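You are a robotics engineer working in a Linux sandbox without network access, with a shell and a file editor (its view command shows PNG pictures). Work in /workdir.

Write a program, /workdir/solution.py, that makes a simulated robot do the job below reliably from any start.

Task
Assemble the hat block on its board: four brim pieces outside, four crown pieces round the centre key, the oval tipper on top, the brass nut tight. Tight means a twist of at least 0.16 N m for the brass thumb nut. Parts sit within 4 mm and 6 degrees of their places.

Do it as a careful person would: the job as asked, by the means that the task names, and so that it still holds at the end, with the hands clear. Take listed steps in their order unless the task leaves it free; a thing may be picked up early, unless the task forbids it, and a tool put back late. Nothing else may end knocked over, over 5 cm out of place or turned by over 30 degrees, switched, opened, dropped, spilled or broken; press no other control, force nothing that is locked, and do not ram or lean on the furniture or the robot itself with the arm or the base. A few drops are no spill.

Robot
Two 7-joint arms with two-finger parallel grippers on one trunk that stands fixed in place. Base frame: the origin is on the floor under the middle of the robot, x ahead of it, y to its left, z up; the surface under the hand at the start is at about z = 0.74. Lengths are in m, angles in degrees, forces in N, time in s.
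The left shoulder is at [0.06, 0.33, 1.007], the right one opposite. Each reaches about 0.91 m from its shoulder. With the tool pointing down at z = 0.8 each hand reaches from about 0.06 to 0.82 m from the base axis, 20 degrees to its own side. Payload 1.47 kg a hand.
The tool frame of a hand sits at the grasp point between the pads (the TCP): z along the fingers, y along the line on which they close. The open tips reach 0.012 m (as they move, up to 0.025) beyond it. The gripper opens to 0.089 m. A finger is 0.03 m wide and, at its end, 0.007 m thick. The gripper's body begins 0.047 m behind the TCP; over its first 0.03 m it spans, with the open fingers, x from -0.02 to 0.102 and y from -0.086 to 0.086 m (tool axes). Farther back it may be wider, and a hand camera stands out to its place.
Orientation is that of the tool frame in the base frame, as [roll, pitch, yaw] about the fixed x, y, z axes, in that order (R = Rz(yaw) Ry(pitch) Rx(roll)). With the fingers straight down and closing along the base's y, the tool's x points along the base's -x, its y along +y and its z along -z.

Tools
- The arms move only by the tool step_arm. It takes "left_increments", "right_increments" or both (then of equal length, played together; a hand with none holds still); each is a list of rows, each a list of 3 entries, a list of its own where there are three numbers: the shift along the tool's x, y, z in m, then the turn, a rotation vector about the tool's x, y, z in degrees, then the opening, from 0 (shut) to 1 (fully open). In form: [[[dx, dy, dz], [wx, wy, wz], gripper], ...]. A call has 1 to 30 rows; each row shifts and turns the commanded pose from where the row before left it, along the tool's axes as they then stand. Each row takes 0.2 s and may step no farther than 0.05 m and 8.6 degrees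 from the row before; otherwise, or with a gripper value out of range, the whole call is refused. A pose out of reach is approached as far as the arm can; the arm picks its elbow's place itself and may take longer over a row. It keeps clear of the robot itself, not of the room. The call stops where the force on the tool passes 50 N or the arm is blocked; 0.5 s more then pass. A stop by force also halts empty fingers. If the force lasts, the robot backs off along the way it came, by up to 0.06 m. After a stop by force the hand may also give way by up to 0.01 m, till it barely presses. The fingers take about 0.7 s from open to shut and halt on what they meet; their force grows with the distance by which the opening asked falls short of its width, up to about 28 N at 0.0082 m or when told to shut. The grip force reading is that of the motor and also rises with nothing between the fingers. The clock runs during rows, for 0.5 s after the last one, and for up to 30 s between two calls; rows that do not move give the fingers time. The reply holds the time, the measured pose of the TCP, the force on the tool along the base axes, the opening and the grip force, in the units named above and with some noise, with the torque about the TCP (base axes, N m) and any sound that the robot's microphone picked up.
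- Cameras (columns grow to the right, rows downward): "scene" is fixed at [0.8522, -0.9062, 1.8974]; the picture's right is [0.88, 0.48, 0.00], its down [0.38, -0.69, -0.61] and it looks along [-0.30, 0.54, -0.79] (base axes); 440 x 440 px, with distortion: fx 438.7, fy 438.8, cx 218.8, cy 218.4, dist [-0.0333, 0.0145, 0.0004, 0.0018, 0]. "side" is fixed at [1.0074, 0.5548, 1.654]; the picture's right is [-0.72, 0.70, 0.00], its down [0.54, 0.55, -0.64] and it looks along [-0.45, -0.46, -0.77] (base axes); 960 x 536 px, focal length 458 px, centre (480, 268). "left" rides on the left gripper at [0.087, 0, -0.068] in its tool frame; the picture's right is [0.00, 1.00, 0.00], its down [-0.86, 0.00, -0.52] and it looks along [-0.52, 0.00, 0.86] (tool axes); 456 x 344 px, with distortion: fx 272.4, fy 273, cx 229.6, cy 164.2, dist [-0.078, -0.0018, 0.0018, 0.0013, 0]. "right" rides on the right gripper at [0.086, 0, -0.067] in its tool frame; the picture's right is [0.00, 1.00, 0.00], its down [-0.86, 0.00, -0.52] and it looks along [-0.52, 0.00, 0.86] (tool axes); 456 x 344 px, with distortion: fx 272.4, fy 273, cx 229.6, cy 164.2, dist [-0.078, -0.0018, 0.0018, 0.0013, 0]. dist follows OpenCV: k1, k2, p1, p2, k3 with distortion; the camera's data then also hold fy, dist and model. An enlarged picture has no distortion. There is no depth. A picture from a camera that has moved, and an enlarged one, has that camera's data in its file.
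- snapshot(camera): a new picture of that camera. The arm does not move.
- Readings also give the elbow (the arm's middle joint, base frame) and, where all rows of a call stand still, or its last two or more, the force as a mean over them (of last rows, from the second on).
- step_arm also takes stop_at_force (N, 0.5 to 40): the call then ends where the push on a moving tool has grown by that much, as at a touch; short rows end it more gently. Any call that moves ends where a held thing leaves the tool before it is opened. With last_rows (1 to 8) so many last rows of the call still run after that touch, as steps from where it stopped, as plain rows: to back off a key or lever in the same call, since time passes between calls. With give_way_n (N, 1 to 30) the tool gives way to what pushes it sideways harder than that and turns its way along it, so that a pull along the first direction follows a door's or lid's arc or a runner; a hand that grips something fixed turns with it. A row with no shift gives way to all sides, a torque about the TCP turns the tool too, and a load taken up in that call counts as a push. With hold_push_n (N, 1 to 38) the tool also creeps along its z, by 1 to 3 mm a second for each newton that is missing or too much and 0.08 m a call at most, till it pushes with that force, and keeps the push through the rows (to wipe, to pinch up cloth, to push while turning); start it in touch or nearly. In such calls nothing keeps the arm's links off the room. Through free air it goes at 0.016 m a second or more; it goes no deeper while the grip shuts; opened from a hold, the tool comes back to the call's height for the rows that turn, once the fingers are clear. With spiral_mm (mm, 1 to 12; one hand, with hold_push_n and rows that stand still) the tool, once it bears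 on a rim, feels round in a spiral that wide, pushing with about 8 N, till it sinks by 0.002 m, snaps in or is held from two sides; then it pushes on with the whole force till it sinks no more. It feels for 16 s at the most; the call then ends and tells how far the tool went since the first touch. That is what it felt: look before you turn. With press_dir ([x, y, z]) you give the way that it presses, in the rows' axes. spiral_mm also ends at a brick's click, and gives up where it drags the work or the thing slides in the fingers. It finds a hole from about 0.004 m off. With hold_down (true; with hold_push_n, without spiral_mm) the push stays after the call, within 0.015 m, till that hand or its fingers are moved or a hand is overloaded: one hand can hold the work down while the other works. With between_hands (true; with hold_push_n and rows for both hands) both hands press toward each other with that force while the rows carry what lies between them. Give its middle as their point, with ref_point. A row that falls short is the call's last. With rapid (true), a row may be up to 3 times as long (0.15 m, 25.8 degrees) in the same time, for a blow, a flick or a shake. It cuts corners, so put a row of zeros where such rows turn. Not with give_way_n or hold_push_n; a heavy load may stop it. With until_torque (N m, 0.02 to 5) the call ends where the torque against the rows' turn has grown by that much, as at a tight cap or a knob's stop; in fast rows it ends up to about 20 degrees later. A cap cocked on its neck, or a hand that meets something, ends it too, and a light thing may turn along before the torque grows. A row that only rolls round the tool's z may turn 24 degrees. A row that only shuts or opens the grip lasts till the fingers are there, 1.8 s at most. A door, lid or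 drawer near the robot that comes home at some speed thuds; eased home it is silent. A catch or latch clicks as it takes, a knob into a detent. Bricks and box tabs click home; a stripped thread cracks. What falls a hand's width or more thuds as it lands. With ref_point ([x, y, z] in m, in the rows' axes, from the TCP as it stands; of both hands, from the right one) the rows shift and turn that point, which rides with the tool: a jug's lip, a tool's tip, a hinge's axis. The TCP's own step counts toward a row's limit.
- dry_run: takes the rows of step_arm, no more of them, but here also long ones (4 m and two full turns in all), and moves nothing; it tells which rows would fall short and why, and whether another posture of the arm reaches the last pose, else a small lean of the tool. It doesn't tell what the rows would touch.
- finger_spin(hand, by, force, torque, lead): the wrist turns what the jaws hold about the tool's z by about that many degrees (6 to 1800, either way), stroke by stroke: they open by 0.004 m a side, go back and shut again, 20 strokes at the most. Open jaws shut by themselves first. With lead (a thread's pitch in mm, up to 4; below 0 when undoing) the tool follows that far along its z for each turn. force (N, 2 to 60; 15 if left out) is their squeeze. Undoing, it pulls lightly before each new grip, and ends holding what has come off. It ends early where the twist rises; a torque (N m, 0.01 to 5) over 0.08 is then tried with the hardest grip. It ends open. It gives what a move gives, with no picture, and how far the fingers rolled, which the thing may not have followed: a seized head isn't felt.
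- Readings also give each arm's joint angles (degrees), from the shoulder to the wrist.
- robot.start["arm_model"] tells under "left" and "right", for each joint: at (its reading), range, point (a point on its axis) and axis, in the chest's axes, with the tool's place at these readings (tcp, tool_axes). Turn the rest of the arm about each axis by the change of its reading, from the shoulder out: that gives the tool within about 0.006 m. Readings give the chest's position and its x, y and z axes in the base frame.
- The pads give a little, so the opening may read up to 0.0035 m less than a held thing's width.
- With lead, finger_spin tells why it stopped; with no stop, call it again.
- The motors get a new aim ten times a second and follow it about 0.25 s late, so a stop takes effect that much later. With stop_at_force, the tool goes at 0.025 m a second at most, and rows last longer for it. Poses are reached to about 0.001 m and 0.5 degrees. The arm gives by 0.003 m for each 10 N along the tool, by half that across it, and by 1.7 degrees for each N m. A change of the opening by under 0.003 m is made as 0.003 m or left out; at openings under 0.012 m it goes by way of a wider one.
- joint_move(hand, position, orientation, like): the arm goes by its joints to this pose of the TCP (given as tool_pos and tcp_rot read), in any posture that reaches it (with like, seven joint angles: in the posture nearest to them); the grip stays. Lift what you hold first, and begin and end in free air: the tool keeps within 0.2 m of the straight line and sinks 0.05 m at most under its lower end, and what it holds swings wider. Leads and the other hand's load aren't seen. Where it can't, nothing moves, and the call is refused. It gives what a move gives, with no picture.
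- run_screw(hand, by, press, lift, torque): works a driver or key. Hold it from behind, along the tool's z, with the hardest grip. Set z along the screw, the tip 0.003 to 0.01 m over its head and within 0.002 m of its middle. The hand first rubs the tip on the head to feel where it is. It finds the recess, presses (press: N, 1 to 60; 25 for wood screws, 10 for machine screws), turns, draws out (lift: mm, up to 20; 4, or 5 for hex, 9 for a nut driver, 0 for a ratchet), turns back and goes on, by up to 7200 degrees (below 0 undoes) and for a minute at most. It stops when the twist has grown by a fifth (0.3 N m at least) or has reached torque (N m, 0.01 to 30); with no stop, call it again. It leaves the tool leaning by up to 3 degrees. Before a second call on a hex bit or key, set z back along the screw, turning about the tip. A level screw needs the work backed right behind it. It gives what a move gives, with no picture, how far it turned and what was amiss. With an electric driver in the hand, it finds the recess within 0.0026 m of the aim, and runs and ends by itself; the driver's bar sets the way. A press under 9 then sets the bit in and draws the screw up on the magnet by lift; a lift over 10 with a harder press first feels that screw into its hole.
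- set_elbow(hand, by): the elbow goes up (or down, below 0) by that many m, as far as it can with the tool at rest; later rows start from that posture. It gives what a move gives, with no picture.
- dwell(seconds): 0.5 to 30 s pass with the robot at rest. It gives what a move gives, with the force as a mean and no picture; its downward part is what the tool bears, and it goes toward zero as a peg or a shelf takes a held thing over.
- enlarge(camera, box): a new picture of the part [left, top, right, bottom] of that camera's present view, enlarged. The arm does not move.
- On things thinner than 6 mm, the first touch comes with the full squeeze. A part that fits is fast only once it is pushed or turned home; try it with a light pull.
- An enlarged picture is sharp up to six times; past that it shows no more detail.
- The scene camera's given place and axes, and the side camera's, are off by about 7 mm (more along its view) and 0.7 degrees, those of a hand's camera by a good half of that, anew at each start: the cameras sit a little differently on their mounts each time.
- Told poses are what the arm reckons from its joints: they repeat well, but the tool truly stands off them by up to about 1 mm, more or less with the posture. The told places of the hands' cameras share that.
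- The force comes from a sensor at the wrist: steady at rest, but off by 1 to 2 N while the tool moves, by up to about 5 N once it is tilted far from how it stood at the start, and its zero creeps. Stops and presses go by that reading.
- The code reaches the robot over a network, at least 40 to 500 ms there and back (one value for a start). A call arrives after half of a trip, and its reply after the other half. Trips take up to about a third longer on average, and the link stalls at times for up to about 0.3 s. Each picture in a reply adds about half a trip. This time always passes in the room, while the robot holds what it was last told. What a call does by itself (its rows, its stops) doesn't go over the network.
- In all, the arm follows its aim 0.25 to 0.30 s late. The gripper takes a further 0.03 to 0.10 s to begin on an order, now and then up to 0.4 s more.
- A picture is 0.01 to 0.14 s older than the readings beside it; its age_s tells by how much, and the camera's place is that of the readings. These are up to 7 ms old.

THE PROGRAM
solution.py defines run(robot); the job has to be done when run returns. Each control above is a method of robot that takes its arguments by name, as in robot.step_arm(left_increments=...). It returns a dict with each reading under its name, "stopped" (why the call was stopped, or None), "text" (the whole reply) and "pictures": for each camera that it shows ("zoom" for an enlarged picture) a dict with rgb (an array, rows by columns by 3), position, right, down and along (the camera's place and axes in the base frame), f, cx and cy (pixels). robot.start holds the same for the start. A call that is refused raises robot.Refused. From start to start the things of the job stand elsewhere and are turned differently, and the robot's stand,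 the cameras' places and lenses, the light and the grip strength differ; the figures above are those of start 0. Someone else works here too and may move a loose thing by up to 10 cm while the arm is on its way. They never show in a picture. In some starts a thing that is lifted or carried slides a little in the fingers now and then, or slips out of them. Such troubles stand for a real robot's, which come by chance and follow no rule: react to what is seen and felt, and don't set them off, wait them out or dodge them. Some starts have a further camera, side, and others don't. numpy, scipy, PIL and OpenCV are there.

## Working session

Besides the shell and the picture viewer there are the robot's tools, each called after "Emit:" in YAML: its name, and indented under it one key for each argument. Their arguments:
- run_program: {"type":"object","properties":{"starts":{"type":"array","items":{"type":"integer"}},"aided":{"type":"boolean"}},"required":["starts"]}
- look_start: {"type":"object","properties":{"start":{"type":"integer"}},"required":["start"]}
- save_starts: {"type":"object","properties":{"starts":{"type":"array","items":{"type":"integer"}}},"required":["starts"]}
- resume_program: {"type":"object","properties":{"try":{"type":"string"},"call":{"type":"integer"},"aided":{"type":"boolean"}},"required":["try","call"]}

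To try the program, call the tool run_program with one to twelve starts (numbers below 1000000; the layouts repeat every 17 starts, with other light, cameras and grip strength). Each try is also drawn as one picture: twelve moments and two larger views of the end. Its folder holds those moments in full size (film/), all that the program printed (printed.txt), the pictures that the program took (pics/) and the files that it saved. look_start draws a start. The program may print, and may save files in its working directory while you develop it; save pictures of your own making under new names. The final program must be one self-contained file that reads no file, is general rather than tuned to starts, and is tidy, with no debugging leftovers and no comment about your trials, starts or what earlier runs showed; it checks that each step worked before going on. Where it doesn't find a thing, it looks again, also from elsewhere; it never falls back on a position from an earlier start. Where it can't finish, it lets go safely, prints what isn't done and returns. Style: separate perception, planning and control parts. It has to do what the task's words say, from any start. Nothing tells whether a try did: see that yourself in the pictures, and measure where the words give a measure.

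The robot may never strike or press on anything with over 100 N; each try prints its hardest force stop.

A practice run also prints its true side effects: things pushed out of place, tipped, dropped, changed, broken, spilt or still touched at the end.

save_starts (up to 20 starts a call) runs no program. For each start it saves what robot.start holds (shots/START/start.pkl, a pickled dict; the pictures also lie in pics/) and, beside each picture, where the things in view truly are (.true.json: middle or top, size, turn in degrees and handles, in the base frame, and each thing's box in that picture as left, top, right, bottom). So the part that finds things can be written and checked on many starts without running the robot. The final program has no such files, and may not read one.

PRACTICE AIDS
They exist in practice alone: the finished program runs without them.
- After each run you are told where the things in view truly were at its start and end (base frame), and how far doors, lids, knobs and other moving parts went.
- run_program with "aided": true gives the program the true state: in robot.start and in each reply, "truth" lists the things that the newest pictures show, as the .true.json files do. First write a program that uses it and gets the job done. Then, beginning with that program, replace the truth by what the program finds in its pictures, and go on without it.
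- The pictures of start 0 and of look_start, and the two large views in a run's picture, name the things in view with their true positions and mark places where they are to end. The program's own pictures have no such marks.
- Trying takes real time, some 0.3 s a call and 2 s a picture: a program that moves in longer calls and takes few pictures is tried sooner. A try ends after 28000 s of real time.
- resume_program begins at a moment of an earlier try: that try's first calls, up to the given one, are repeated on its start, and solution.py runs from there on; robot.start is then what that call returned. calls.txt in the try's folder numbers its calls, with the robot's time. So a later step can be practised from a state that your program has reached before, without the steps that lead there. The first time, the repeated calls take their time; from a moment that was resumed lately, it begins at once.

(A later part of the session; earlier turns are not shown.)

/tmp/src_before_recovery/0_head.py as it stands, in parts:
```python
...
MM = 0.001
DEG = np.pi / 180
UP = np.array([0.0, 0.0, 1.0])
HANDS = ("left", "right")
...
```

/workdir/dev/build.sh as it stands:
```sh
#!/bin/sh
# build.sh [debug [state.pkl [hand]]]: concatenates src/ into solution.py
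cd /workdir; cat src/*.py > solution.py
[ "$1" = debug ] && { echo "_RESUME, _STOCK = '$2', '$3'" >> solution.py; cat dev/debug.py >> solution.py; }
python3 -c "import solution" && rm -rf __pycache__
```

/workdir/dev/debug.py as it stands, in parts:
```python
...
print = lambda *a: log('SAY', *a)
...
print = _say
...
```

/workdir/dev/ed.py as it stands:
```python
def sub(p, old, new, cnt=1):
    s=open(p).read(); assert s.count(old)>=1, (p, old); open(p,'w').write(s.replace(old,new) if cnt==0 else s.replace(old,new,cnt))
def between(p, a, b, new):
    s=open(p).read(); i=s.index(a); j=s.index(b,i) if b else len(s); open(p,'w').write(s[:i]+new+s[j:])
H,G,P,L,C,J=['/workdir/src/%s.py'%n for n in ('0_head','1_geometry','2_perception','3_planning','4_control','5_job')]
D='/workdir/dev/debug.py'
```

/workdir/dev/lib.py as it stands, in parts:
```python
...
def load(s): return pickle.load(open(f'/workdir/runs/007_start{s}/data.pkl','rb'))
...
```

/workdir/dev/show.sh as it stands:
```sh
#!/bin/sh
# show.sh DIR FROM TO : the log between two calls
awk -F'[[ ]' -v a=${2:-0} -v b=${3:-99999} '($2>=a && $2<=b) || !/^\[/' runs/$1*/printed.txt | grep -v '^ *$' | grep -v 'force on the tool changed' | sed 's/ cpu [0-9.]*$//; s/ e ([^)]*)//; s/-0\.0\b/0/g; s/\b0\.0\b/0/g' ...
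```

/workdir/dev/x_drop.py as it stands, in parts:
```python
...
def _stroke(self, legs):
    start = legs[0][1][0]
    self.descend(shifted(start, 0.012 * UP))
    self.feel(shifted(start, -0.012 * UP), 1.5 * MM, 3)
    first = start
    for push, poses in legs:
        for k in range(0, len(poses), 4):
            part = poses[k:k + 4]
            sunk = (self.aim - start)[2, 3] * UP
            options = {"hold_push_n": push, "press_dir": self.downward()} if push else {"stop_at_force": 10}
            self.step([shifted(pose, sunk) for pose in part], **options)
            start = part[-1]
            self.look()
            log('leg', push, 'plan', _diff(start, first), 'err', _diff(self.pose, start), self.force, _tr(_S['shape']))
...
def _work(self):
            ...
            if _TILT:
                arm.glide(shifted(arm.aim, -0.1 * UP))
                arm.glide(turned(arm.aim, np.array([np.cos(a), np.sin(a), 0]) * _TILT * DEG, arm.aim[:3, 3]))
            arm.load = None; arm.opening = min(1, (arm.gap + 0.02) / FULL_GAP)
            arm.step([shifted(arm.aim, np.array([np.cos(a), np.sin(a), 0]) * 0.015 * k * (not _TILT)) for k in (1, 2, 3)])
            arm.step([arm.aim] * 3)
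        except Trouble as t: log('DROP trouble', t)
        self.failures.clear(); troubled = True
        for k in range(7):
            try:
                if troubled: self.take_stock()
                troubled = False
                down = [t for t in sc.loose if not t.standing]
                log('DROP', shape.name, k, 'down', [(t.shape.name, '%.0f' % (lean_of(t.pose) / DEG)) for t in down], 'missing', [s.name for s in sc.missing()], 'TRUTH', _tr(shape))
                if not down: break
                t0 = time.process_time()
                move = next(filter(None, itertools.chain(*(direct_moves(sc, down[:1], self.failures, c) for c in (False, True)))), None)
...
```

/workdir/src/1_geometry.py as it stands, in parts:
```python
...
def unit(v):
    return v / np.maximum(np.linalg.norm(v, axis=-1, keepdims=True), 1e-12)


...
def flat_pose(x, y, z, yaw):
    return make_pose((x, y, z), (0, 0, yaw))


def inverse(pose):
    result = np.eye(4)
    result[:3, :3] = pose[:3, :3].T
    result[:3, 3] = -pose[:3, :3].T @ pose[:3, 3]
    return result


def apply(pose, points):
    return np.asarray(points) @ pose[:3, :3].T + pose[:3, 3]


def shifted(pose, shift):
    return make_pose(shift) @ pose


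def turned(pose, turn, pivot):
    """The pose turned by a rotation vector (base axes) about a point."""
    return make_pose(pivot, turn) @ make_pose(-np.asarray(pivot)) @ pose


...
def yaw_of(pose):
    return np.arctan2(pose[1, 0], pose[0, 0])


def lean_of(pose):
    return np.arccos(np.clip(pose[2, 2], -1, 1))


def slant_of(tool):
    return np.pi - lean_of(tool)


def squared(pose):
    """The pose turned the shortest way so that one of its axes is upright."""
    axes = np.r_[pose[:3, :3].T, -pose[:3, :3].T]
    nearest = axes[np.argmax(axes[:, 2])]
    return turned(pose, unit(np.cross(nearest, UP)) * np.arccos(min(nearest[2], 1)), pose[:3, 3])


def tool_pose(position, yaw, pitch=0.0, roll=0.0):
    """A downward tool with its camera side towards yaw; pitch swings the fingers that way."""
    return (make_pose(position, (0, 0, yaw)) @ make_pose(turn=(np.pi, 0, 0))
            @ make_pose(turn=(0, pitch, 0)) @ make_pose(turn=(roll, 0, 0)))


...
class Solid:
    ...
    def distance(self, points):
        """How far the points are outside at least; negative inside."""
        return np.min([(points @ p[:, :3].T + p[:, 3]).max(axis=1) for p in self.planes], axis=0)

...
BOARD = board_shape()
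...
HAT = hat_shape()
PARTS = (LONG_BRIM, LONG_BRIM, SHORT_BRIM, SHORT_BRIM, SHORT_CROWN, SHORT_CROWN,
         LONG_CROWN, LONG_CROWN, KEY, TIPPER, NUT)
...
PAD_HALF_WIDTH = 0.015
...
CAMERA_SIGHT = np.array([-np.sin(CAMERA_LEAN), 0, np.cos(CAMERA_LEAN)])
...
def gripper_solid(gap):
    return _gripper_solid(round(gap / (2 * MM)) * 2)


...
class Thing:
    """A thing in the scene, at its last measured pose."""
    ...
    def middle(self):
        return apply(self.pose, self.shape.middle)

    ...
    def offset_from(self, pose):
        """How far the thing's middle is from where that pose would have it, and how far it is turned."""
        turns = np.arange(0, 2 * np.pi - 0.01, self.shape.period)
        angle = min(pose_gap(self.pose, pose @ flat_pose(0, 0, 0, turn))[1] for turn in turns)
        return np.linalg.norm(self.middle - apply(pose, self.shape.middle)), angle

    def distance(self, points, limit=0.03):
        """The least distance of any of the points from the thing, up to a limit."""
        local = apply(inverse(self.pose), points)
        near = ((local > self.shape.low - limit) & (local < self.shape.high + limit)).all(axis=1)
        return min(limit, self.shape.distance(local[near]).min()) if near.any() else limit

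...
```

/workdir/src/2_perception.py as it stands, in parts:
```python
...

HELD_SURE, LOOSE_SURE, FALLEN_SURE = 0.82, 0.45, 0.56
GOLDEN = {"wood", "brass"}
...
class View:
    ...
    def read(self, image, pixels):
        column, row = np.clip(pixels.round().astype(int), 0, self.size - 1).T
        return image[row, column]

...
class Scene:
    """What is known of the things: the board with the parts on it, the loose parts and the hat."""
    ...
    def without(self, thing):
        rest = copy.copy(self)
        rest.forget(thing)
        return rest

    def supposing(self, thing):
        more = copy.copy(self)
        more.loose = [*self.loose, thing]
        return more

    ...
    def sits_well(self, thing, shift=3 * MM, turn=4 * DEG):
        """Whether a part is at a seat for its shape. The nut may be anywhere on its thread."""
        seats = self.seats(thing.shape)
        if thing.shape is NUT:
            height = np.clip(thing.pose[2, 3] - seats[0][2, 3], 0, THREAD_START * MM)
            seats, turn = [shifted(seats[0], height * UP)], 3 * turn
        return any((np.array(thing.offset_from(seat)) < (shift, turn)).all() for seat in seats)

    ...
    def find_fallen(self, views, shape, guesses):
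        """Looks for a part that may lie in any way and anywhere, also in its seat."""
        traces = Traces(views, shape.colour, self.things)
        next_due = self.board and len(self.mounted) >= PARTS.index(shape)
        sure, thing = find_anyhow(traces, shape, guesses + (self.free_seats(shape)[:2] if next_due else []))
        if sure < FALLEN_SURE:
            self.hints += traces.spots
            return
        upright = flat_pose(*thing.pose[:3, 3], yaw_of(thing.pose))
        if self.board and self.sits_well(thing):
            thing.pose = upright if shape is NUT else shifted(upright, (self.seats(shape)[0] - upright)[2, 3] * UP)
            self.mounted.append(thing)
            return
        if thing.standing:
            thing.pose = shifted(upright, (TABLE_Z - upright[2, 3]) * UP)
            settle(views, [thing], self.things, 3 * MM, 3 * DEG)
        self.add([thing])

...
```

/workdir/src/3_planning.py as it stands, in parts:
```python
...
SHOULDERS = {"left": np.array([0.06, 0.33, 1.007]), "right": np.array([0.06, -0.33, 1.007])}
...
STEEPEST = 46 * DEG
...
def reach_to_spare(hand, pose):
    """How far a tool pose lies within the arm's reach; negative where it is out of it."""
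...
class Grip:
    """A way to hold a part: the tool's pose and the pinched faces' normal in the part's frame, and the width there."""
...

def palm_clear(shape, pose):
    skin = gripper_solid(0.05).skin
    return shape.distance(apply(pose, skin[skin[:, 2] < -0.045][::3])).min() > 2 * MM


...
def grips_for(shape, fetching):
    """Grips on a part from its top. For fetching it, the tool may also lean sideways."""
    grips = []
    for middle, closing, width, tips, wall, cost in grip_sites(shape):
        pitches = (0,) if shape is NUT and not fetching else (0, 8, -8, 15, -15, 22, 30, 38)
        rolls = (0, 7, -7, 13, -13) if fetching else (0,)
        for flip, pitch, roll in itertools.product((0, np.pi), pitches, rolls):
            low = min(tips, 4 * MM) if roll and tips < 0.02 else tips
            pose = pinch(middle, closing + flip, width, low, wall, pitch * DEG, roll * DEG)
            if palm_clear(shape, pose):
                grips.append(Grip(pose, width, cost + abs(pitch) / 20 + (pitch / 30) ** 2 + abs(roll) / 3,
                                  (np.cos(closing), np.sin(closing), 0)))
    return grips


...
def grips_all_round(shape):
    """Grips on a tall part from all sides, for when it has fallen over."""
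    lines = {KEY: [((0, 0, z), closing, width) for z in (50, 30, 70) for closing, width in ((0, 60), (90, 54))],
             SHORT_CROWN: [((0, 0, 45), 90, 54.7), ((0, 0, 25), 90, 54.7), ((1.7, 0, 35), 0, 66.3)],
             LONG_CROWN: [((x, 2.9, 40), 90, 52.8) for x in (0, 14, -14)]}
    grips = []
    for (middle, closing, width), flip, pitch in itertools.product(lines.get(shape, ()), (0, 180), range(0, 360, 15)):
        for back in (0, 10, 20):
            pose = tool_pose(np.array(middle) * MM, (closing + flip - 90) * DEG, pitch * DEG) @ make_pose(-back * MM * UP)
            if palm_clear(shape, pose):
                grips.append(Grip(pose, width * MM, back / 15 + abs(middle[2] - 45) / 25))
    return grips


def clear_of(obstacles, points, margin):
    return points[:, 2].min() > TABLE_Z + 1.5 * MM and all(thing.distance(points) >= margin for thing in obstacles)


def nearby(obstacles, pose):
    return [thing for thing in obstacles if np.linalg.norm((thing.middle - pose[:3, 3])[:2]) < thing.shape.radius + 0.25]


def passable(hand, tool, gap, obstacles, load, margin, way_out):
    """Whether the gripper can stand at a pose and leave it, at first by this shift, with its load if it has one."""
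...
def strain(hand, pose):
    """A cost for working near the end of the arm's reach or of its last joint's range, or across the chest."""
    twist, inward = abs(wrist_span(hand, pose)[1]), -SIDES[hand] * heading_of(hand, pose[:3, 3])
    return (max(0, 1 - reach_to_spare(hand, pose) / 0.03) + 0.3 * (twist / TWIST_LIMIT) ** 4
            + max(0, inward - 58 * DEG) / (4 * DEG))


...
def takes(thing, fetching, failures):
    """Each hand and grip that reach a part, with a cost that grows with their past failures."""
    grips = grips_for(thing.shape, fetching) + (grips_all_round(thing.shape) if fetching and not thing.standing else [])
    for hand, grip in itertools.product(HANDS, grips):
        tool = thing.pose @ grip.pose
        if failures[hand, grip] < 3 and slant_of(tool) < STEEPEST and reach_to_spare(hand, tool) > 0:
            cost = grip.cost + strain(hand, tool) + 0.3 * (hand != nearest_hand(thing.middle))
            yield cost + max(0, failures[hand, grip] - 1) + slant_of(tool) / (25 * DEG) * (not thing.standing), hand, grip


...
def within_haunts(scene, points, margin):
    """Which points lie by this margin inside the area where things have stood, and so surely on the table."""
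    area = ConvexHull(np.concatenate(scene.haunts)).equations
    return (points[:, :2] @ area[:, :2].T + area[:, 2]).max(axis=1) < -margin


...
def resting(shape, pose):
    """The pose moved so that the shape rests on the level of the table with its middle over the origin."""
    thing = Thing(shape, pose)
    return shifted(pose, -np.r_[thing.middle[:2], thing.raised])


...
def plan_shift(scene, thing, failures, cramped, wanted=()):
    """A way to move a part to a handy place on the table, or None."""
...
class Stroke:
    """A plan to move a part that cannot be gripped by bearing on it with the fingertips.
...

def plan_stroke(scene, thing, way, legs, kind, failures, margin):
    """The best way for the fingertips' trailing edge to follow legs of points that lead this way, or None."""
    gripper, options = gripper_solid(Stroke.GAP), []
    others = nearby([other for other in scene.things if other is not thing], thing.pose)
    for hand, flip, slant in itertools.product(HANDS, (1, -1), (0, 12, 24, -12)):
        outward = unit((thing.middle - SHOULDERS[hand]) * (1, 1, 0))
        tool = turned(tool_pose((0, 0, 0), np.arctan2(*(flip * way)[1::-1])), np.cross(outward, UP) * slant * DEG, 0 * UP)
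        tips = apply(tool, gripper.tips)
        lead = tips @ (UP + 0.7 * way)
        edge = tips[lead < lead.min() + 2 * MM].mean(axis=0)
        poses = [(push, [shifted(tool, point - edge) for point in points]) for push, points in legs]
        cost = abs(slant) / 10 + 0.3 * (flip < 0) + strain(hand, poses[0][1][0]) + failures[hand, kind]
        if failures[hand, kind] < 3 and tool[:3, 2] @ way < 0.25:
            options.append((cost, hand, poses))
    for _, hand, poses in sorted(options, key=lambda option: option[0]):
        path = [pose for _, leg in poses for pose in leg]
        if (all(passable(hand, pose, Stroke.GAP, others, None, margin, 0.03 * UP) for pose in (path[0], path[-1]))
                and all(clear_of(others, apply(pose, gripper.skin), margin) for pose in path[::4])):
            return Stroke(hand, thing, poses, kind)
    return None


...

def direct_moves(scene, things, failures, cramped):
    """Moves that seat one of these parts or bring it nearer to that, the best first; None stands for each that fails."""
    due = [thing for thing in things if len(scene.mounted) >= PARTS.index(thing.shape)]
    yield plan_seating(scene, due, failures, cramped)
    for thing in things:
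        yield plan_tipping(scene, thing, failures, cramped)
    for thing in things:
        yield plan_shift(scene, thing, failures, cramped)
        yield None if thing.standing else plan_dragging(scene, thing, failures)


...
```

```bash
cd /workdir && W=200 dev/show.sh 027_start13 | grep -E "SAY|PLAN|FALLEN|DROP|Traceback|sound|stopped" | head -60; W=200 dev/show.sh 027_start13 | grep -E "leg" | head -12
```

```text
[44 77] FALLEN long brim piece 0.72 (array([0.336, 0.33 , 0.751]), array([-0.  , -0.02,  1.  ]), '-1') spots [[0.34, 0.32, 0.78], [0.53, 0.32, 0.77], [0.47, 0.23, 0.76]] 4 TRUTH [([0.336, 0.331, 0.751
[44 77] FALLEN long brim piece 0.71 (array([0.524, 0.32 , 0.752]), array([0.01, 0.02, 1.  ]), '-1') spots [[0.53, 0.32, 0.77], [0.47, 0.23, 0.76]] 3 TRUTH [([0.336, 0.331, 0.751], 0), ([0.524, 0.321, 
[61 139]   sound ['heard: thud']
[77 161] FALLEN centre key 0.88 (array([ 0.424, -0.333,  0.769]), array([-1., -0.,  0.]), '-1') spots [[0.42, -0.32, 0.78]] 0 TRUTH [([0.425, -0.332, 0.77], 90)]
[77 161] DROP centre key 0 down [('centre key', '90')] missing [] TRUTH [([0.425, -0.332, 0.77], -81.0, 90)]
[77 161] PLAN STROKE centre key right tipping at [ 0.424 -0.333  0.769] slant 0 to [ 0.403 -0.189  0.798]
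[121 229] FALLEN centre key 0.89 (array([ 0.424, -0.334,  0.769]), array([1.  , 0.  , 0.01]), '-1') spots [[0.42, -0.33, 0.78]] 0 TRUTH [([0.424, -0.332, 0.77], 90)]
[128 241] DROP centre key 1 down [('centre key', '90')] missing [] TRUTH [([0.424, -0.332, 0.77], -80.0, 90)]
[128 241] PLAN STROKE centre key left tipping at [ 0.424 -0.334  0.769] slant 0 to [ 0.399 -0.19   0.798]
[174 308] FALLEN centre key 0.90 (array([ 0.422, -0.332,  0.77 ]), array([1., 0., 0.]), '0') spots [[0.42, -0.33, 0.78]] 0 TRUTH [([0.422, -0.331, 0.77], 90)]
[181 319] DROP centre key 2 down [('centre key', '90')] missing [] TRUTH [([0.422, -0.331, 0.77], -80.0, 90)]
[181 319] PLAN STROKE centre key right tipping at [ 0.422 -0.332  0.77 ] slant 0 to [ 0.397 -0.188  0.8  ]
[226 386] FALLEN centre key 0.88 (array([ 0.419, -0.333,  0.769]), array([-1.  , -0.  ,  0.01]), '-1') spots [[0.42, -0.33, 0.78]] 0 TRUTH [([0.42, -0.332, 0.77], 90)]
[233 396] DROP centre key 3 down [('centre key', '90')] missing [] TRUTH [([0.42, -0.332, 0.77], -81.0, 90)]
[233 396] PLAN STROKE centre key left tipping at [ 0.419 -0.333  0.769] slant 0 to [ 0.397 -0.189  0.798]
[279 463] FALLEN centre key 0.88 (array([ 0.418, -0.333,  0.77 ]), array([1., 0., 0.]), '0') spots [[0.42, -0.33, 0.79]] 0 TRUTH [([0.418, -0.331, 0.77], 90)]
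[286 474] DROP centre key 4 down [('centre key', '90')] missing [] TRUTH [([0.418, -0.331, 0.77], -81.0, 90)]
[286 474] PLAN centre key right at [ 0.418 -0.333] c1.3 p90 r-0 g(10,-0) o76 FETCH[ 0.44 -0.48] lean 90->90
[326 557] DROP centre key 5 down [('centre key', '90')] missing [] TRUTH [([0.49, -0.45, 0.77], 29.0, 90)]
[326 557] PLAN STROKE centre key right tipping at [ 0.49  -0.451  0.77 ] slant 0 to [ 0.364 -0.523  0.799]
[370 622] FALLEN centre key 0.88 (array([ 0.487, -0.452,  0.769]), array([ 1.  , -0.  ,  0.01]), '-1') spots [[0.48, -0.46, 0.78]] 0 TRUTH [([0.487, -0.451, 0.77], 90)]
[377 632] DROP centre key 6 down [('centre key', '90')] missing [] TRUTH [([0.487, -0.451, 0.77], 29.0, 90)]
[377 632] PLAN centre key right at [ 0.487 -0.452] c1.9 p45 r-0 g(14,-0) o76 FETCH[ 0.43 -0.24] lean 90->0
[388 656] DROP trouble the hand touched something on its way
[423 715] DROP short crown piece 0 down [('centre key', '90')] missing [] TRUTH []
[423 715] PLAN STROKE centre key right tipping at [ 0.487 -0.453  0.769] slant 0 to [ 0.36  -0.524  0.798]
[467 782] FALLEN centre key 0.89 (array([ 0.487, -0.45 ,  0.769]), array([ 1., -0.,  0.]), '-1') spots [[0.48, -0.45, 0.78]] 0 TRUTH [([0.487, -0.449, 0.77], 90)]
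[474 792] DROP short crown piece 1 down [('centre key', '90')] missing [] TRUTH []
[474 792] PLAN STROKE centre key right tipping at [ 0.487 -0.45   0.769] slant 0 to [ 0.358 -0.519  0.798]
[518 856] FALLEN centre key 0.88 (array([ 0.48 , -0.451,  0.769]), array([ 1., -0.,  0.]), '-1') spots [[0.47, -0.45, 0.78]] 0 TRUTH [([0.48, -0.45, 0.77], 90)]
[525 866] DROP short crown piece 2 down [('centre key', '90')] missing [] TRUTH []
[525 866] PLAN STROKE centre key right tipping at [ 0.48  -0.451  0.769] slant 0 to [ 0.351 -0.518  0.798]
[569 929] FALLEN centre key 0.88 (array([ 0.478, -0.451,  0.769]), array([ 1., -0.,  0.]), '-1') spots [[0.47, -0.45, 0.78]] 0 TRUTH [([0.478, -0.45, 0.77], 90)]
[576 939] DROP short crown piece 3 down [('centre key', '90')] missing [] TRUTH []
[576 939] PLAN centre key right at [ 0.478 -0.451] c1.9 p45 r-0 g(14,-0) o76 FETCH[ 0.31 -0.39] lean 90->0
[587 962] DROP trouble the hand touched something on its way
[603 985] DROP short crown piece 4 down [('centre key', '90')] missing [] TRUTH []
[603 985] PLAN centre key right at [ 0.477 -0.451] c1.9 p45 r-0 g(14,-0) o76 FETCH[ 0.31 -0.39] lean 90->0
[607 992] DROP trouble the centre key is not where it was
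[622 1013] FALLEN centre key 0.88 (array([ 0.477, -0.451,  0.769]), array([1., 0., 0.]), '-1') spots [[0.47, -0.45, 0.78]] 0 TRUTH [([0.478, -0.45, 0.77], 90)]
[622 1013] DROP short crown piece 5 down [('centre key', '90')] missing [] TRUTH []
[622 1013] PLAN centre key right at [ 0.477 -0.451] c1.9 p-45 r-0 g(14,0) o76 FETCH[ 0.31 -0.39] lean 90->0
[662 1103] DROP short crown piece 6 down [] missing [] TRUTH []
[87 187] leg 8 plan (-1.2 8.1 0.5|0 0 0) err (0.6 -0.5 1.2|-0.2 -0.1 0.1) [-0.9 -2.2  8.3] [([0.424, -0.328, 0.776], 99.0, 83)]
[89 189] leg 8 plan (-2.8 18.8 -0.5|0 0 0) err (0.5 0.4 1.3|-0.2 -0.1 0.1) [-1.1 -0.3  7.8] [([0.423, -0.321, 0.786], 99.0, 72)]
[91 191] leg 8 plan (-4.4 29.1 -3.5|0 0 0) err (0.4 0.8 1.0|-0.1 -0.1 0.2) [-0.7  1.2  6.7] [([0.421, -0.311, 0.794], 99.0, 61)]
[93 193] leg 8 plan (-5.8 38.8 -8.3|0 0 0) err (-0.2 0.6 0.9|0.1 -0.2 0.3) [0.9 2.3 5.3] [([0.42, -0.301, 0.8], 99.0, 51)]
[95 195] leg 8 plan (-6.5 43.3 -11.3|0 0 0) err (-1.7 -0.6 -3.1|0 0.1 0.2) [ 0.  -0.3 -0.2] [([0.424, -0.332, 0.77], -80.0, 90)]
[97 197] leg 3 plan (-7.9 52.6 -20.0|0 0 0) err (0.8 -0.3 -8.3|0 0 -0.2) [ 0.2 -0.5 -0.2] [([0.424, -0.332, 0.77], -80.0, 90)]
[99 199] leg 3 plan (-8.6 56.9 -25.5|0 0 0) err (-0.7 0.4 -10.9|0.1 0 0.2) [ 0.3 -0.7 -0.2] [([0.424, -0.332, 0.77], -80.0, 90)]
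[101 201] leg 0 plan (-9.8 64.9 -25.5|0 0 0) err (-0.2 0.1 -10.6|0.1 -0.1 0.2) [ 0.1 -0.6 -0.1] [([0.424, -0.332, 0.77], -80.0, 90)]
[103 203] leg 0 plan (-11.0 72.9 -25.5|0 0 0) err (-0.5 -0.3 -10.8|0.1 -0.1 0.2) [ 0.2 -0.7 -0.3] [([0.424, -0.332, 0.77], -80.0, 90)]
[105 205] leg 0 plan (-11.9 79.0 -25.5|0 0 0) err (-0.1 -2.3 -10.8|-0.1 0 -0.1) [ 0.3 -5.   0.6] [([0.424, -0.332, 0.77], -80.0, 90)]
[140 267] leg 8 plan (-1.4 8.0 0.5|0 0 0) err (1.0 -3.7 1.0|-0.9 -0.3 0) [ 0.5 -1.9  7.7] [([0.424, -0.33, 0.774], 100.0, 86)]
[142 269] leg 8 plan (-3.2 18.7 -0.6|0 0 0) err (0.1 1.0 1.1|-0.1 -0.1 0) [0.  0.5 8.1] [([0.422, -0.319, 0.788], 100.0, 70)]
```

```bash
cd /workdir && (W=200 dev/show.sh 027_start5 128 440; W=200 dev/show.sh 027_start13 128 580) | grep -E "leg (8|3)" | awk '{ $1=""; $2=""; print }' | grep -vE ", (8[0-9]|7[0-9])\)\]" | sed 's/|[^)]*)/)/g' | awk '/ 90\)\]/{n++; if(n>1) next} !/ 90\)\]/{n=0} {print}' | head -70; W=200 dev/show.sh 024_start13 | grep -E "arc|out|touch"
```

```text
  leg 8 plan (-29.0 -5.5 -3.4) err (-1.9 -1.0 -0.7) [-1.6 0. 6.4] [([0.642, -0.03, 0.796], -169.0, 59)]
  leg 8 plan (-38.7 -7.3 -8.2) err (-1.5 -0.7 -1.2) [-2.5 -0.7 5.2] [([0.631, -0.032, 0.801], -169.0, 49)]
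  leg 8 plan (-43.1 -8.2 -11.3) err (0.2 1.5 -9.2) [0.3 0. 0.4] [([0.663, -0.025, 0.77], 10.0, 90)]
  leg 8 plan (-29.1 -5.1 -3.5) err (-1.0 -0.1 0) [-1.4 -1. 7. ] [([0.641, -0.029, 0.795], -170.0, 60)]
  leg 8 plan (-38.7 -6.7 -8.3) err (-1.5 -0.1 -2.5) [-1.1 0.4 3.2] [([0.628, -0.031, 0.802], -170.0, 45)]
  leg 8 plan (-43.2 -7.5 -11.3) err (0.2 -0.3 -6.4) [ 0.1 -0.2 0.6] [([0.624, -0.033, 0.805], -170.0, 36)]
  leg 3 plan (-52.5 -9.1 -20.0) err (-0.4 0.1 -11.8) [ 0.2 -0.1 0.1] [([0.666, -0.026, 0.77], 10.0, 90)]
  leg 8 plan (-18.8 -3.1 -0.5) err (-2.2 -1.2 -0.1) [-0.3 -0.1 7.7] [([0.652, -0.029, 0.789], -171.0, 69)]
  leg 8 plan (-29.1 -4.9 -3.5) err (-2.4 -1.3 -0.8) [-1.3 -1.5 6.4] [([0.642, -0.03, 0.796], -171.0, 58)]
  leg 8 plan (-43.2 -7.2 -11.3) err (-0.4 -0.3 -11.4) [ 0.5 -0.7 0.3] [([0.665, -0.025, 0.77], 8.0, 90)]
  leg 8 plan (-29.2 -4.3 -3.5) err (-1.1 0.4 0.1) [-1.8 -0.7 7.4] [([0.641, -0.029, 0.796], -172.0, 59)]
  leg 8 plan (-38.9 -5.7 -8.2) err (-2.5 -0.4 -3.0) [-1.5 -0.1 3. ] [([0.629, -0.031, 0.803], -172.0, 45)]
  leg 8 plan (-43.4 -6.4 -11.3) err (0.4 -0.8 -6.8) [ 0.1 -0.3 0.5] [([0.625, -0.032, 0.805], -171.0, 36)]
  leg 3 plan (-52.8 -7.8 -20.0) err (0 -0.3 -11.7) [ 0.3 -0.3 0. ] [([0.665, -0.026, 0.77], 8.0, 90)]
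  leg 8 plan (-29.2 -4.3 -3.5) err (-1.8 -0.7 -0.4) [-1.6 0.2 7.1] [([0.642, -0.029, 0.796], -172.0, 59)]
  leg 8 plan (-38.9 -5.8 -8.3) err (-1.4 -0.2 -1.5) [-2. -0.7 4.6] [([0.631, -0.031, 0.801], -172.0, 48)]
  leg 8 plan (-43.4 -6.4 -11.3) err (-0.5 2.0 -6.9) [ 0.5 -0.3 0.2] [([0.665, -0.025, 0.77], -172.0, 90)]
  leg 8 plan (-29.3 -3.8 -3.5) err (-2.1 0 -0.7) [-1.8 -1.4 6.9] [([0.641, -0.028, 0.796], -172.0, 59)]
  leg 8 plan (-43.5 -5.6 -11.3) err (0.2 -0.2 -12.2) [ 0.7 0.2 -0.3] [([0.66, -0.027, 0.77], 7.0, 90)]
  leg 8 plan (-5.0 29.0 -3.6) err (0.1 1.6 0.9) [-0.3 2.2 7.5] [([0.42, -0.31, 0.795], 100.0, 59)]
  leg 8 plan (-6.6 38.6 -8.4) err (-1.3 1.6 -4.9) [ 0.1 0.2 -0.2] [([0.422, -0.331, 0.77], 100.0, 90)]
  leg 8 plan (-4.9 29.0 -3.5) err (0.3 0.9 -0.4) [-0.9 1.7 6.6] [([0.418, -0.309, 0.795], 99.0, 61)]
  leg 8 plan (-6.5 38.7 -8.3) err (0 1.2 -0.8) [1. 2.1 3.8] [([0.416, -0.299, 0.801], 100.0, 48)]
  leg 8 plan (-7.3 43.1 -11.4) err (-1.5 -1.3 -6.9) [ 0.1 -0.4 -0.6] [([0.42, -0.332, 0.77], -81.0, 90)]
  leg 8 plan (-4.8 29.0 -3.6) err (0.4 1.7 0.8) [0.3 2.4 7.2] [([0.416, -0.308, 0.796], 99.0, 59)]
  leg 8 plan (-6.3 38.6 -8.4) err (-2.1 1.1 -4.8) [ 0. 0.1 -0.4] [([0.418, -0.332, 0.77], 99.0, 90)]
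  leg 8 plan (-25.8 -14.5 -3.4) err (-0.4 -0.8 -0.9) [-0.5 -1.7 4.8] [([0.47, -0.461, 0.795], -151.0, 60)]
  leg 8 plan (-34.3 -19.3 -8.2) err (-1.1 0.9 -4.9) [ 0.6 -0.2 -1.2] [([0.487, -0.451, 0.77], 29.0, 90)]
  leg 8 plan (-7.1 -3.9 0.5) err (3.0 0.8 1.3) [2. 1.2 9. ] []
  leg 8 plan (-16.6 -9.1 -0.6) err (-2.2 -1.8 0.6) [-0.1 -0.9 6.9] []
  leg 8 plan (-25.7 -14.2 -3.6) err (-0.9 -1.3 0.7) [-0.4 -2.1 4.6] []
  leg 8 plan (-34.3 -18.9 -8.4) err (-1.7 1.5 -3.7) [ 0.9 -0.3 -1.6] []
  leg 8 plan (-38.2 -21.1 -11.4) err (-0.4 -0.3 -11.2) [ 0.9 -0.3 -1.6] []
  leg 3 plan (-46.5 -25.6 -20.0) err (0.1 0.6 -19.7) [ 0.7 -0.2 -1.6] []
  leg 3 plan (-50.3 -27.7 -25.5) err (0.4 0.1 -23.4) [ 0.6 -0.3 -1.5] []
  leg 8 plan (-7.2 -3.9 0.5) err (3.4 0.8 1.1) [1.8 1.4 8.1] []
  leg 8 plan (-16.7 -9.0 -0.6) err (-1.9 -1.7 0.6) [ 0. -1.3 7.2] []
  leg 8 plan (-25.9 -13.9 -3.5) err (-1.0 -1.2 0.2) [ 0.1 -2.8 4.2] []
  leg 8 plan (-34.5 -18.5 -8.3) err (-1.8 1.1 -3.8) [ 0.7 -0.5 -1.3] []
  leg 8 plan (-38.5 -20.7 -11.4) err (-0.1 0.5 -11.8) [ 0.6 -0.6 -1.3] []
  leg 3 plan (-46.8 -25.1 -20.0) err (0.1 -0.5 -18.9) [ 0.7 -0.4 -1.4] []
  leg 3 plan (-50.6 -27.2 -25.5) err (-0.7 0.1 -22.7) [ 1. -0.4 -1.3] []
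  leg 8 plan (-7.2 -3.7 0.5) err (2.8 0.9 1.2) [1.5 2.1 8. ] []
  leg 8 plan (-16.9 -8.7 -0.6) err (-0.9 -1.0 1.1) [-0.7 0.1 7. ] []
  leg 8 plan (-26.1 -13.5 -3.5) err (-0.8 -1.2 0.7) [-1.3 -1.6 5.3] []
  leg 8 plan (-34.8 -18.0 -8.3) err (-1.4 1.0 -3.1) [ 0.8 -0.6 -1.6] []
  leg 8 plan (-38.8 -20.0 -11.4) err (-0.6 -0.5 -11.8) [ 0.8 -0.8 -1.3] []
  leg 3 plan (-47.2 -24.4 -20.0) err (0.4 -0.3 -19.0) [ 0.7 -0.7 -1.3] []
  leg 3 plan (-51.0 -26.3 -25.5) err (-0.7 0.4 -22.4) [ 0.8 -0.7 -1.5] []
[403 768] touch True (0.1 -0.5 1.0|-0.1 -0.3 -0.1)
[405 771] arc 15 (1.9 -2.1 -0.8|-0.5 -0.4 -0.1) [-0.9 -3.   8. ] [([0.633, -0.401, 0.775], 18.0, 81, [0.74, 0.809])]
[407 773] arc 30 (0.9 0.8 -0.9|-0.3 -0.2 0) [-1.7  0.2  6.9] [([0.629, -0.388, 0.787], 18.0, 61, [0.74, 0.835])]
[409 776] arc 45 (0.2 2.2 -5.7|0 -0.1 0.1) [-0.1  1.4  1.4] [([0.624, -0.372, 0.796], 19.0, 39, [0.74, 0.851])]
[411 779] arc 58 (-0.3 0.3 -10.9|0.1 0 0.1) [ 0.6  0.5 -1.3] [([0.618, -0.355, 0.796], 20.0, 18, [0.74, 0.852])]
[413 781] arc 70 (0.1 -0.2 -23.9|0 0 0) [ 0.7 -0.3 -1.2] [([0.613, -0.342, 0.79], 20.0, 0, [0.74, 0.84])]
[415 785] out [ 0.6 -0.6 -1.4] [([0.613, -0.342, 0.79], 20.0, 0, [0.74, 0.84])]
```

```bash
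cd /workdir && W=200 dev/show.sh 027_start13 377 389; W=200 dev/show.sh 027_start13 576 588;  W=200 dev/show.sh 027_start13 603 608; W=200 dev/show.sh 027_start13 622 646; ls runs/027_start13/o*; ls -la --time-style=full-iso runs/027_start13/printed.txt runs/027_start5/printed.txt dev/x_drop.py
```

```text
[377 632]   asm True 0.80 [449.5 -20.9 741.4] 89.76 
[377 632] INSP  TRUE board [0.45, -0.019] -90.0 
[377 632] DROP centre key 6 down [('centre key', '90')] missing [] TRUTH [([0.487, -0.451, 0.77], 29.0, 90)]
[377 632] PLAN centre key right at [ 0.487 -0.452] c1.9 p45 r-0 g(14,-0) o76 FETCH[ 0.43 -0.24] lean 90->0
[381 640]   loose 0.67 [ 487.2 -451.7  769. ] -115.6
[382 642]   gap 76.0 -> 75.9 [ 0.2 -0.3 -1.2]
[385 651]   feel  (0.6 0.4 0.4|0.1 -0.2 0) [ 0.5 -0.5 -1.4] 
[386 651]   loose 0.80 [ 487.6 -451.5  769. ] -115.9
[387 653]   feel  (-0.7 0.4 0.1|0.1 -0.2 0.2) [ 0.4 -0.4 -1.3] 
[388 656]   feel TOUCH (1.0 -0.5 3.2|0.1 -0.5 0.2) [-0.4 -0.4 -0.4] [4.7, 37.9, -11.5, 99.7, -17.0, 81.0, -27.1]
[388 656] DROP trouble the hand touched something on its way
[576 939]   asm True 0.80 [449.5 -20.7 741.3] 89.79 
[576 939] INSP  TRUE board [0.45, -0.019] -90.0 
[576 939] DROP short crown piece 3 down [('centre key', '90')] missing [] TRUTH []
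[576 939] PLAN centre key right at [ 0.478 -0.451] c1.9 p45 r-0 g(14,-0) o76 FETCH[ 0.31 -0.39] lean 90->0
[580 947]   loose 0.56 [ 477.8 -450.5  769.1] -131.2
[581 949]   gap 76.0 -> 75.9 [ 0.7 -0.9 -2. ]
[584 958]   feel  (0.8 0 0|0.1 0.1 0.4) [ 0.8 -1.1 -1.7] 
[585 958]   loose 0.83 [ 478.2 -450.4  769.1] -131.3
[586 960]   feel  (-0.5 0.4 -0.1|0.1 0.1 0.5) [ 0.8 -0.9 -1.7] 
[587 962]   feel TOUCH (-0.1 0 3.2|0.1 -0.2 0.4) [ 0.4 -1.  -0.7] [4.6, 36.7, -11.5, 101.8, -16.7, 80.8, -26.0]
[587 962] DROP trouble the hand touched something on its way
[603 985]   asm True 0.61 [450.6 -23.7 740.1] 90.39 
[603 985] UPDATE True 5 missing []
[603 985] DROP short crown piece 4 down [('centre key', '90')] missing [] TRUTH []
[603 985] PLAN centre key right at [ 0.477 -0.451] c1.9 p45 r-0 g(14,-0) o76 FETCH[ 0.31 -0.39] lean 90->0
[607 992]   loose 0.40 [ 477.3 -450.9  769.1] -131.2
[607 992] DROP trouble the centre key is not where it was
[622 1013]   asm True 0.60 [450.7 -23.2 739.8] 90.75 
[622 1013] FALLEN centre key 0.88 (array([ 0.477, -0.451,  0.769]), array([1., 0., 0.]), '-1') spots [[0.47, -0.45, 0.78]] 0 TRUTH [([0.478, -0.45, 0.77], 90)]
[622 1013] UPDATE True 5 missing []
[622 1013] DROP short crown piece 5 down [('centre key', '90')] missing [] TRUTH []
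[622 1013] PLAN centre key right at [ 0.477 -0.451] c1.9 p-45 r-0 g(14,0) o76 FETCH[ 0.31 -0.39] lean 90->0
[626 1028]   loose 0.92 [ 477.7 -450.3  769. ] -163.0
[627 1030]   gap 76.0 -> 75.9 [ 0.6 -0.8 -1.8]
[630 1038]   feel  (-0.3 0.1 -0.7|0.1 0.2 0.2) [ 0.7 -0.7 -1.7] 
[631 1038]   loose 0.92 [ 477.6 -450.1  769. ] -163.1
[632 1040]   feel  (0.3 0 0.8|0 0.1 0.3) [ 0.8 -0.8 -1.9] 
[633 1043]   feel  (0.3 0.2 0.8|0 0.1 0.3) [ 0.9 -0.9 -2.1] 
[634 1045]   gap 0 -> 54.1 [ 0.5 -0.8 -1.9]
[639 1058]   held 0.97 (0.1 1.5 1.0|0 2.2 0)
[642 1068]   feel  (0.3 0.7 0.3|0 -0.1 0) [ 0.9 -0.8 -3.3] 
[643 1072]   feel  (0 -0.1 -0.5|0 -0.1 0) [ 0.7 -0.8 -3.3] 
[644 1074]   feel TOUCH (0.3 -0.2 19.6|0.1 -0.2 0) [ 0.6 -0.8 -1.8] [17.6, 25.1, -31.6, 126.8, 10.5, 79.6, -10.2]
[645 1076]   gap 67.6 -> 67.7 [ 0.7 -0.7 -1.6]
[646 1080]   feel  (1.4 -0.1 0.5|0 0 0) [ 0.5 -0.6 -1.8] 
runs/027_start13/o048_loose.jpg
runs/027_start13/o052_loose.jpg
runs/027_start13/o081_loose.jpg
runs/027_start13/o133_loose.jpg
runs/027_start13/o186_loose.jpg
runs/027_start13/o238_loose.jpg
runs/027_start13/o291_loose.jpg
runs/027_start13/o296_loose.jpg
runs/027_start13/o303_held.jpg
runs/027_start13/o330_loose.jpg
runs/027_start13/o381_loose.jpg
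runs/027_start13/o386_loose.jpg
runs/027_start13/o393_loose.jpg
runs/027_start13/o397_loose.jpg
runs/027_start13/o427_loose.jpg
runs/027_start13/o478_loose.jpg
runs/027_start13/o529_loose.jpg
runs/027_start13/o580_loose.jpg
runs/027_start13/o585_loose.jpg
runs/027_start13/o607_loose.jpg
runs/027_start13/o626_loose.jpg
runs/027_start13/o631_loose.jpg
runs/027_start13/o639_held.jpg
-rw-r--r-- 1 agent agent  3199 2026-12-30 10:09:05.082236663 +0000 dev/x_drop.py
-rw-r--r-- 1 agent agent 30060 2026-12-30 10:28:04.740994280 +0000 runs/027_start13/printed.txt
-rw-r--r-- 1 agent agent 34898 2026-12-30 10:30:31.264999635 +0000 runs/027_start5/printed.txt
```

View /workdir/runs/027_start13/o607_loose.jpg

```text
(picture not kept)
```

```bash
cd /workdir && python3 - <<'E'
exec(open('/workdir/dev/ed.py').read())
between(L, 'def plan_stroke(', 'def direct_moves(', '''def plan_stroke(scene, thing, touch, way, legs, kind, failures, margin):
    """The best way for the fingertips' trailing edge to stay on a point of a part that is led this way, or None.

    Each leg is a push and the poses that the part goes through.
    """
    gripper, options = gripper_solid(Stroke.GAP), []
    others = nearby([other for other in scene.things if other is not thing], thing.pose)
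    stages = [Thing(thing.shape, pose) for _, poses in legs for pose in poses]
    touch = apply(inverse(stages[0].pose), touch)
    for hand, flip, slant in itertools.product(HANDS, (1, -1), (0, 12, 24, -12)):
        outward = unit((thing.middle - SHOULDERS[hand]) * (1, 1, 0))
        tool = tool_pose((0, 0, 0), np.arctan2(*(flip * way)[1::-1]))
        tool = turned(tool, np.cross(outward, UP) * slant * DEG, (0, 0, 0))
        tips = apply(tool, gripper.tips)
        lead = tips @ (UP + 0.7 * way)
        edge = tips[lead < lead.min() + 2 * MM].mean(axis=0)
        tool_legs = [(push, [shifted(tool, apply(pose, touch) - edge) for pose in poses]) for push, poses in legs]
        cost = abs(slant) / 10 + 0.3 * (flip < 0) + strain(hand, tool_legs[0][1][0]) + failures[hand, kind]
        if sum(failures[either, kind] for either in HANDS) < 2 and tool[:3, 2] @ way < 0.25:
            options.append((cost, hand, tool_legs))
    body = gripper.skin[gripper.skin[:, 2] < -0.04]
    for _, hand, tool_legs in sorted(options, key=lambda option: option[0]):
        path = [pose for _, poses in tool_legs for pose in poses]
        if (all(passable(hand, pose, Stroke.GAP, others, None, margin, 0.03 * UP) for pose in (path[0], path[-1]))
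                and all(clear_of(others, apply(pose, gripper.skin), margin) and stage.distance(apply(pose, body)) > MM
                        for pose, stage in zip(path[::3], stages[::3]))):
            return Stroke(hand, thing, tool_legs, kind)
    return None


def laid_flat(thing):
    """The part as it would rest on the table on the side that is nearest to facing down."""
    return Thing(thing.shape, shifted(resting(thing.shape, squared(thing.pose)), thing.middle * (1, 1, 0)))


def plan_tipping(scene, thing, failures, cramped):
    """A way to stand a fallen part up: bear on the upper rim of its underside and draw that over the lower rim.

    Once the part is well up the fingertips go more down than on, so that the lower rim slides in under it.
    """
    flat = laid_flat(thing)
    if abs(lean_of(flat.pose) - np.pi / 2) > DEG or (np.array(thing.offset_from(flat.pose)) > (7 * MM, 25 * DEG)).any():
        return None
    way, underside = -flat.pose[:3, 2], flat.skin[thing.shape.skin[:, 2] < 0.1 * MM]
    rim, pivot = (underside[abs(underside[:, 2] - end) < 1.5 * MM].mean(axis=0)
                  for end in (underside[:, 2].max(), underside[:, 2].min()))
    touch = rim - 8 * MM * way

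    def tipped(degrees, slide=0.0):
        return shifted(turned(flat.pose, np.cross(UP, way) * degrees * DEG, pivot), -slide * way)

    def ahead(degrees):
        return apply(tipped(degrees) @ inverse(flat.pose), touch) @ way

    others = nearby([other for other in scene.things if other is not thing], thing.pose)
    sweeps = [Thing(thing.shape, tipped(degrees, 0.015 * degrees / 90)).skin + 3 * MM * UP for degrees in (35, 60, 90)]
    if not (clear_of(others, np.concatenate(sweeps), 0 if cramped else 4 * MM)
            and within_haunts(scene, sweeps[-1], -0.02).all()):
        return None
    pressed = [tipped(degrees, (ahead(degrees) - ahead(28)) / 2) for degrees in np.linspace(28, 73, 21)[1:]]
    legs = [(8, [tipped(degrees) for degrees in np.linspace(0, 28, 13)]), (0, pressed),
            (0, [shifted(pressed[-1], way * step) for step in np.linspace(0, 0.027, 13)[1:]])]
    return plan_stroke(scene, thing, touch, way, legs, "tipping", failures, 0 if cramped else 3 * MM)


def plan_dragging(scene, thing, failures):
    """A way to drag a fallen part off what it lies on, or to where there is room to stand it up."""
    top = thing.skin[np.linalg.norm((thing.skin - thing.middle)[:, :2], axis=1) < 0.015]
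    touch = np.r_[thing.middle[:2], top[:, 2].max()]
    rest = scene.without(thing)
    others = nearby(rest.things, thing.pose)
    for length, heading in itertools.product((0.04, 0.07, 0.1, 0.14, 0.18, 0.23), np.arange(0, 360, 30) * DEG):
        way = np.array([np.cos(heading), np.sin(heading), 0])
        after = Thing(thing.shape, shifted(laid_flat(thing).pose, length * way))
        room = [min((other.distance(thing.skin + way * step) for other in others), default=1)
                for step in np.arange(0, length, 0.01)]
        if (min(room) > min(room[0], 3 * MM) - 3 * MM and clear_of(rest.things, after.skin + 3 * MM * UP, 8 * MM)
                and within_haunts(scene, after.corners, -0.01).all()
                and (after.standing or plan_tipping(rest.supposing(after), after, Counter(), False))):
            poses = [shifted(thing.pose, way * step) for step in np.arange(0, length + 5 * MM, 4 * MM)]
            legs = [(8, poses[start:start + 25]) for start in range(0, len(poses), 25)]
            stroke = plan_stroke(scene, thing, touch - way * PAD_HALF_WIDTH, way, legs, "dragging", failures, 2 * MM)
            if stroke:
                return stroke
    return None


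''')
sub(L, '''def palm_clear(shape, pose):
    skin = gripper_solid(0.05).skin
    return shape.distance(apply(pose, skin[skin[:, 2] < -0.045][::3])).min() > 2 * MM''', '''def palm_clear(shape, pose, margin):
    skin = gripper_solid(0.05).skin
    return shape.distance(apply(pose, skin[skin[:, 2] < -0.045][::3])).min() > margin''')
sub(L, "            if palm_clear(shape, pose):\n                grips.append(Grip(pose, width, cost", "            if palm_clear(shape, pose, 2 * MM):\n                grips.append(Grip(pose, width, cost")
sub(L, "        for back in (0, 10, 20):", "        for back in (0, 10, 20, 28):")
sub(L, "            if palm_clear(shape, pose):\n                grips.append(Grip(pose, width * MM", "            if palm_clear(shape, pose, 8 * MM):\n                grips.append(Grip(pose, width * MM")
sub(L, """        if failures[hand, grip] < 3 and slant_of(tool) < STEEPEST and reach_to_spare(hand, tool) > 0:
""", """        in_view = tool[2, :3] @ CAMERA_SIGHT < -0.45
        if failures[hand, grip] < 3 and in_view and slant_of(tool) < STEEPEST and reach_to_spare(hand, tool) > 0:
""")
sub(C, '{"stop_at_force": 10}', '{"stop_at_force": 20}')
sub(P, """        if sure < FALLEN_SURE:
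            self.hints += traces.spots
            return
        upright = flat_pose(*thing.pose[:3, 3], yaw_of(thing.pose))
        if self.board and self.sits_well(thing):
""", """        seated = thing and self.board and self.sits_well(thing)
        if sure < (SEATED_SURE if seated else FALLEN_SURE):
            self.hints += traces.spots
            return
        upright = flat_pose(*thing.pose[:3, 3], yaw_of(thing.pose))
        if seated:
""")
sub(P, "HELD_SURE, LOOSE_SURE, FALLEN_SURE = 0.82, 0.45, 0.56", "HELD_SURE, LOOSE_SURE, FALLEN_SURE, SEATED_SURE = 0.82, 0.45, 0.56, 0.68")
E
cat > dev/t9.py <<'E'
import sys, pickle, time
exec(open('/workdir/dev/lib.py').read())
SH = {s.name: s for s in (BOARD, HAT, *PARTS)}
def state(path):
    d = pickle.load(open(path, 'rb')); sc = Scene(); un = lambda L: [Thing(SH[n], p) for n, p in L]
    sc.board = Thing(BOARD, d['board']); sc.mounted, sc.loose, sc.bystanders, sc.haunts = un(d['mounted']), un(d['loose']), un(d['by']), d['haunts']
    return sc
def mv(m):
    if m is None: return 'None'
    if isinstance(m, Stroke): return 'STROKE %s %s %s slant %.0f to %s' % (m.thing.shape.name, *m.means, slant_of(m.legs[0][1][0]) / DEG, m.legs[-1][1][-1][:3, 3].round(3))
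    return '%s %s c%.1f slant %.0f %s lean %.0f->%.0f' % (m.thing.shape.name, m.hand, m.grip.cost, slant_of(m.thing.pose @ m.grip.pose) / DEG, m.goal[:2, 3].round(2), lean_of(m.thing.pose) / DEG, lean_of(m.goal) / DEG)
if __name__ == '__main__':
  for p in sys.argv[1:]:
    sc = state(p)
    for t in [t for t in sc.loose if not t.standing]:
        t0 = time.time()
        print(p[-22:], t.shape.name, t.middle.round(2), '|', mv(plan_tipping(sc, t, Counter(), False)), '|', mv(plan_shift(sc, t, Counter(), False)), '|', mv(plan_dragging(sc, t, Counter())), '%.1f' % (time.time() - t0))
E
export OMP_NUM_THREADS=1 OPENBLAS_NUM_THREADS=1; dev/build.sh; python3 dev/t9.py runs/027_start5/state0{077,128,518,597,675,751}.pkl runs/027_start13/state0{077,326,423}.pkl runs/025_start5/state0400.pkl
```

```text
7_start5/state0077.pkl centre key [ 0.54 -0.09  0.77] | None | centre key left c2.5 slant 0 [0.67 0.53] lean 90->90 | STROKE centre key right dragging slant 0 to [ 0.664 -0.022  0.825] 3.3
7_start5/state0128.pkl centre key [ 0.66 -0.02  0.77] | STROKE centre key left tipping slant 0 to [ 0.527 -0.05   0.79 ] | centre key right c0.2 slant 0 [ 0.66 -0.08] lean 90->90 | STROKE centre key right dragging slant 12 to [ 0.702 -0.012  0.829] 1.2
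7_start5/state0518.pkl centre key [ 0.66 -0.02  0.77] | None | centre key right c0.2 slant 0 [ 0.66 -0.08] lean 90->90 | STROKE centre key right dragging slant 12 to [ 0.698 -0.012  0.828] 1.1
7_start5/state0518.pkl short crown piece [ 0.36 -0.09  0.77] | STROKE short crown piece right tipping slant 0 to [ 0.331 -0.217  0.793] | short crown piece right c1.3 slant 11 [ 0.74 -0.17] lean 97->90 | STROKE short crown piece right dragging slant 0 to [ 0.395 -0.063  0.831] 0.9
7_start5/state0597.pkl centre key [ 0.61 -0.06  0.77] | None | centre key right c2.5 slant 45 [ 0.37 -0.12] lean 90->0 | None 1.9
7_start5/state0597.pkl short crown piece [ 0.72 -0.12  0.77] | STROKE short crown piece right tipping slant 0 to [ 0.763 -0.247  0.793] | short crown piece right c0.0 slant 11 [ 0.74 -0.17] lean 97->90 | STROKE short crown piece right dragging slant 12 to [ 0.751 -0.089  0.835] 0.5
7_start5/state0675.pkl short crown piece [ 0.64 -0.05  0.77] | None | short crown piece right c0.0 slant 11 [ 0.69 -0.08] lean 97->90 | STROKE short crown piece right dragging slant 0 to [ 0.679 -0.031  0.832] 2.3
7_start5/state0751.pkl short crown piece [ 0.57 -0.06  0.77] | STROKE short crown piece right tipping slant 0 to [ 0.698 -0.116  0.793] | short crown piece right c0.0 slant 11 [ 0.62 -0.04] lean 97->90 | STROKE short crown piece right dragging slant 0 to [ 0.619 -0.063  0.832] 0.5
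_start13/state0077.pkl centre key [ 0.42 -0.33  0.77] | STROKE centre key right tipping slant 12 to [ 0.396 -0.198  0.793] | centre key right c0.6 slant 0 [ 0.44 -0.48] lean 90->90 | STROKE centre key right dragging slant 0 to [ 0.446 -0.371  0.824] 1.1
_start13/state0326.pkl centre key [ 0.49 -0.45  0.77] | STROKE centre key right tipping slant 0 to [ 0.37 -0.52  0.79] | centre key right c2.5 slant 45 [ 0.43 -0.24] lean 90->0 | STROKE centre key right dragging slant 0 to [ 0.535 -0.451  0.825] 0.4
_start13/state0423.pkl centre key [ 0.49 -0.45  0.77] | STROKE centre key right tipping slant 0 to [ 0.366 -0.52   0.79 ] | centre key right c2.5 slant 45 [ 0.31 -0.39] lean 90->0 | STROKE centre key right dragging slant 0 to [ 0.531 -0.453  0.824] 0.4
5_start5/state0400.pkl centre key [ 0.59 -0.06  0.77] | STROKE centre key left tipping slant 0 to [ 0.49  -0.153  0.79 ] | centre key left c2.5 slant 45 [0.34 0.33] lean 90->0 | STROKE centre key right dragging slant 0 to [ 0.636 -0.059  0.825] 0.6
```

```bash
cd /workdir && sed -i 's/for k in range(7):/for k in range(4):/; s/{"stop_at_force": 10}/{"stop_at_force": 20}/' dev/x_drop.py && cat > dev/drop.sh <<'E'
#!/bin/sh
cd /workdir; dev/build.sh debug; echo "_X, _TILT, _FINE = $1" >> solution.py; cat dev/x_drop.py >> solution.py; python3 -c "import solution"; rm -rf __pycache__
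E
chmod +x dev/drop.sh; dev/drop.sh "[KEY, SHORT_CROWN, LONG_CROWN], 35, False"
```

```text
(no output)
```

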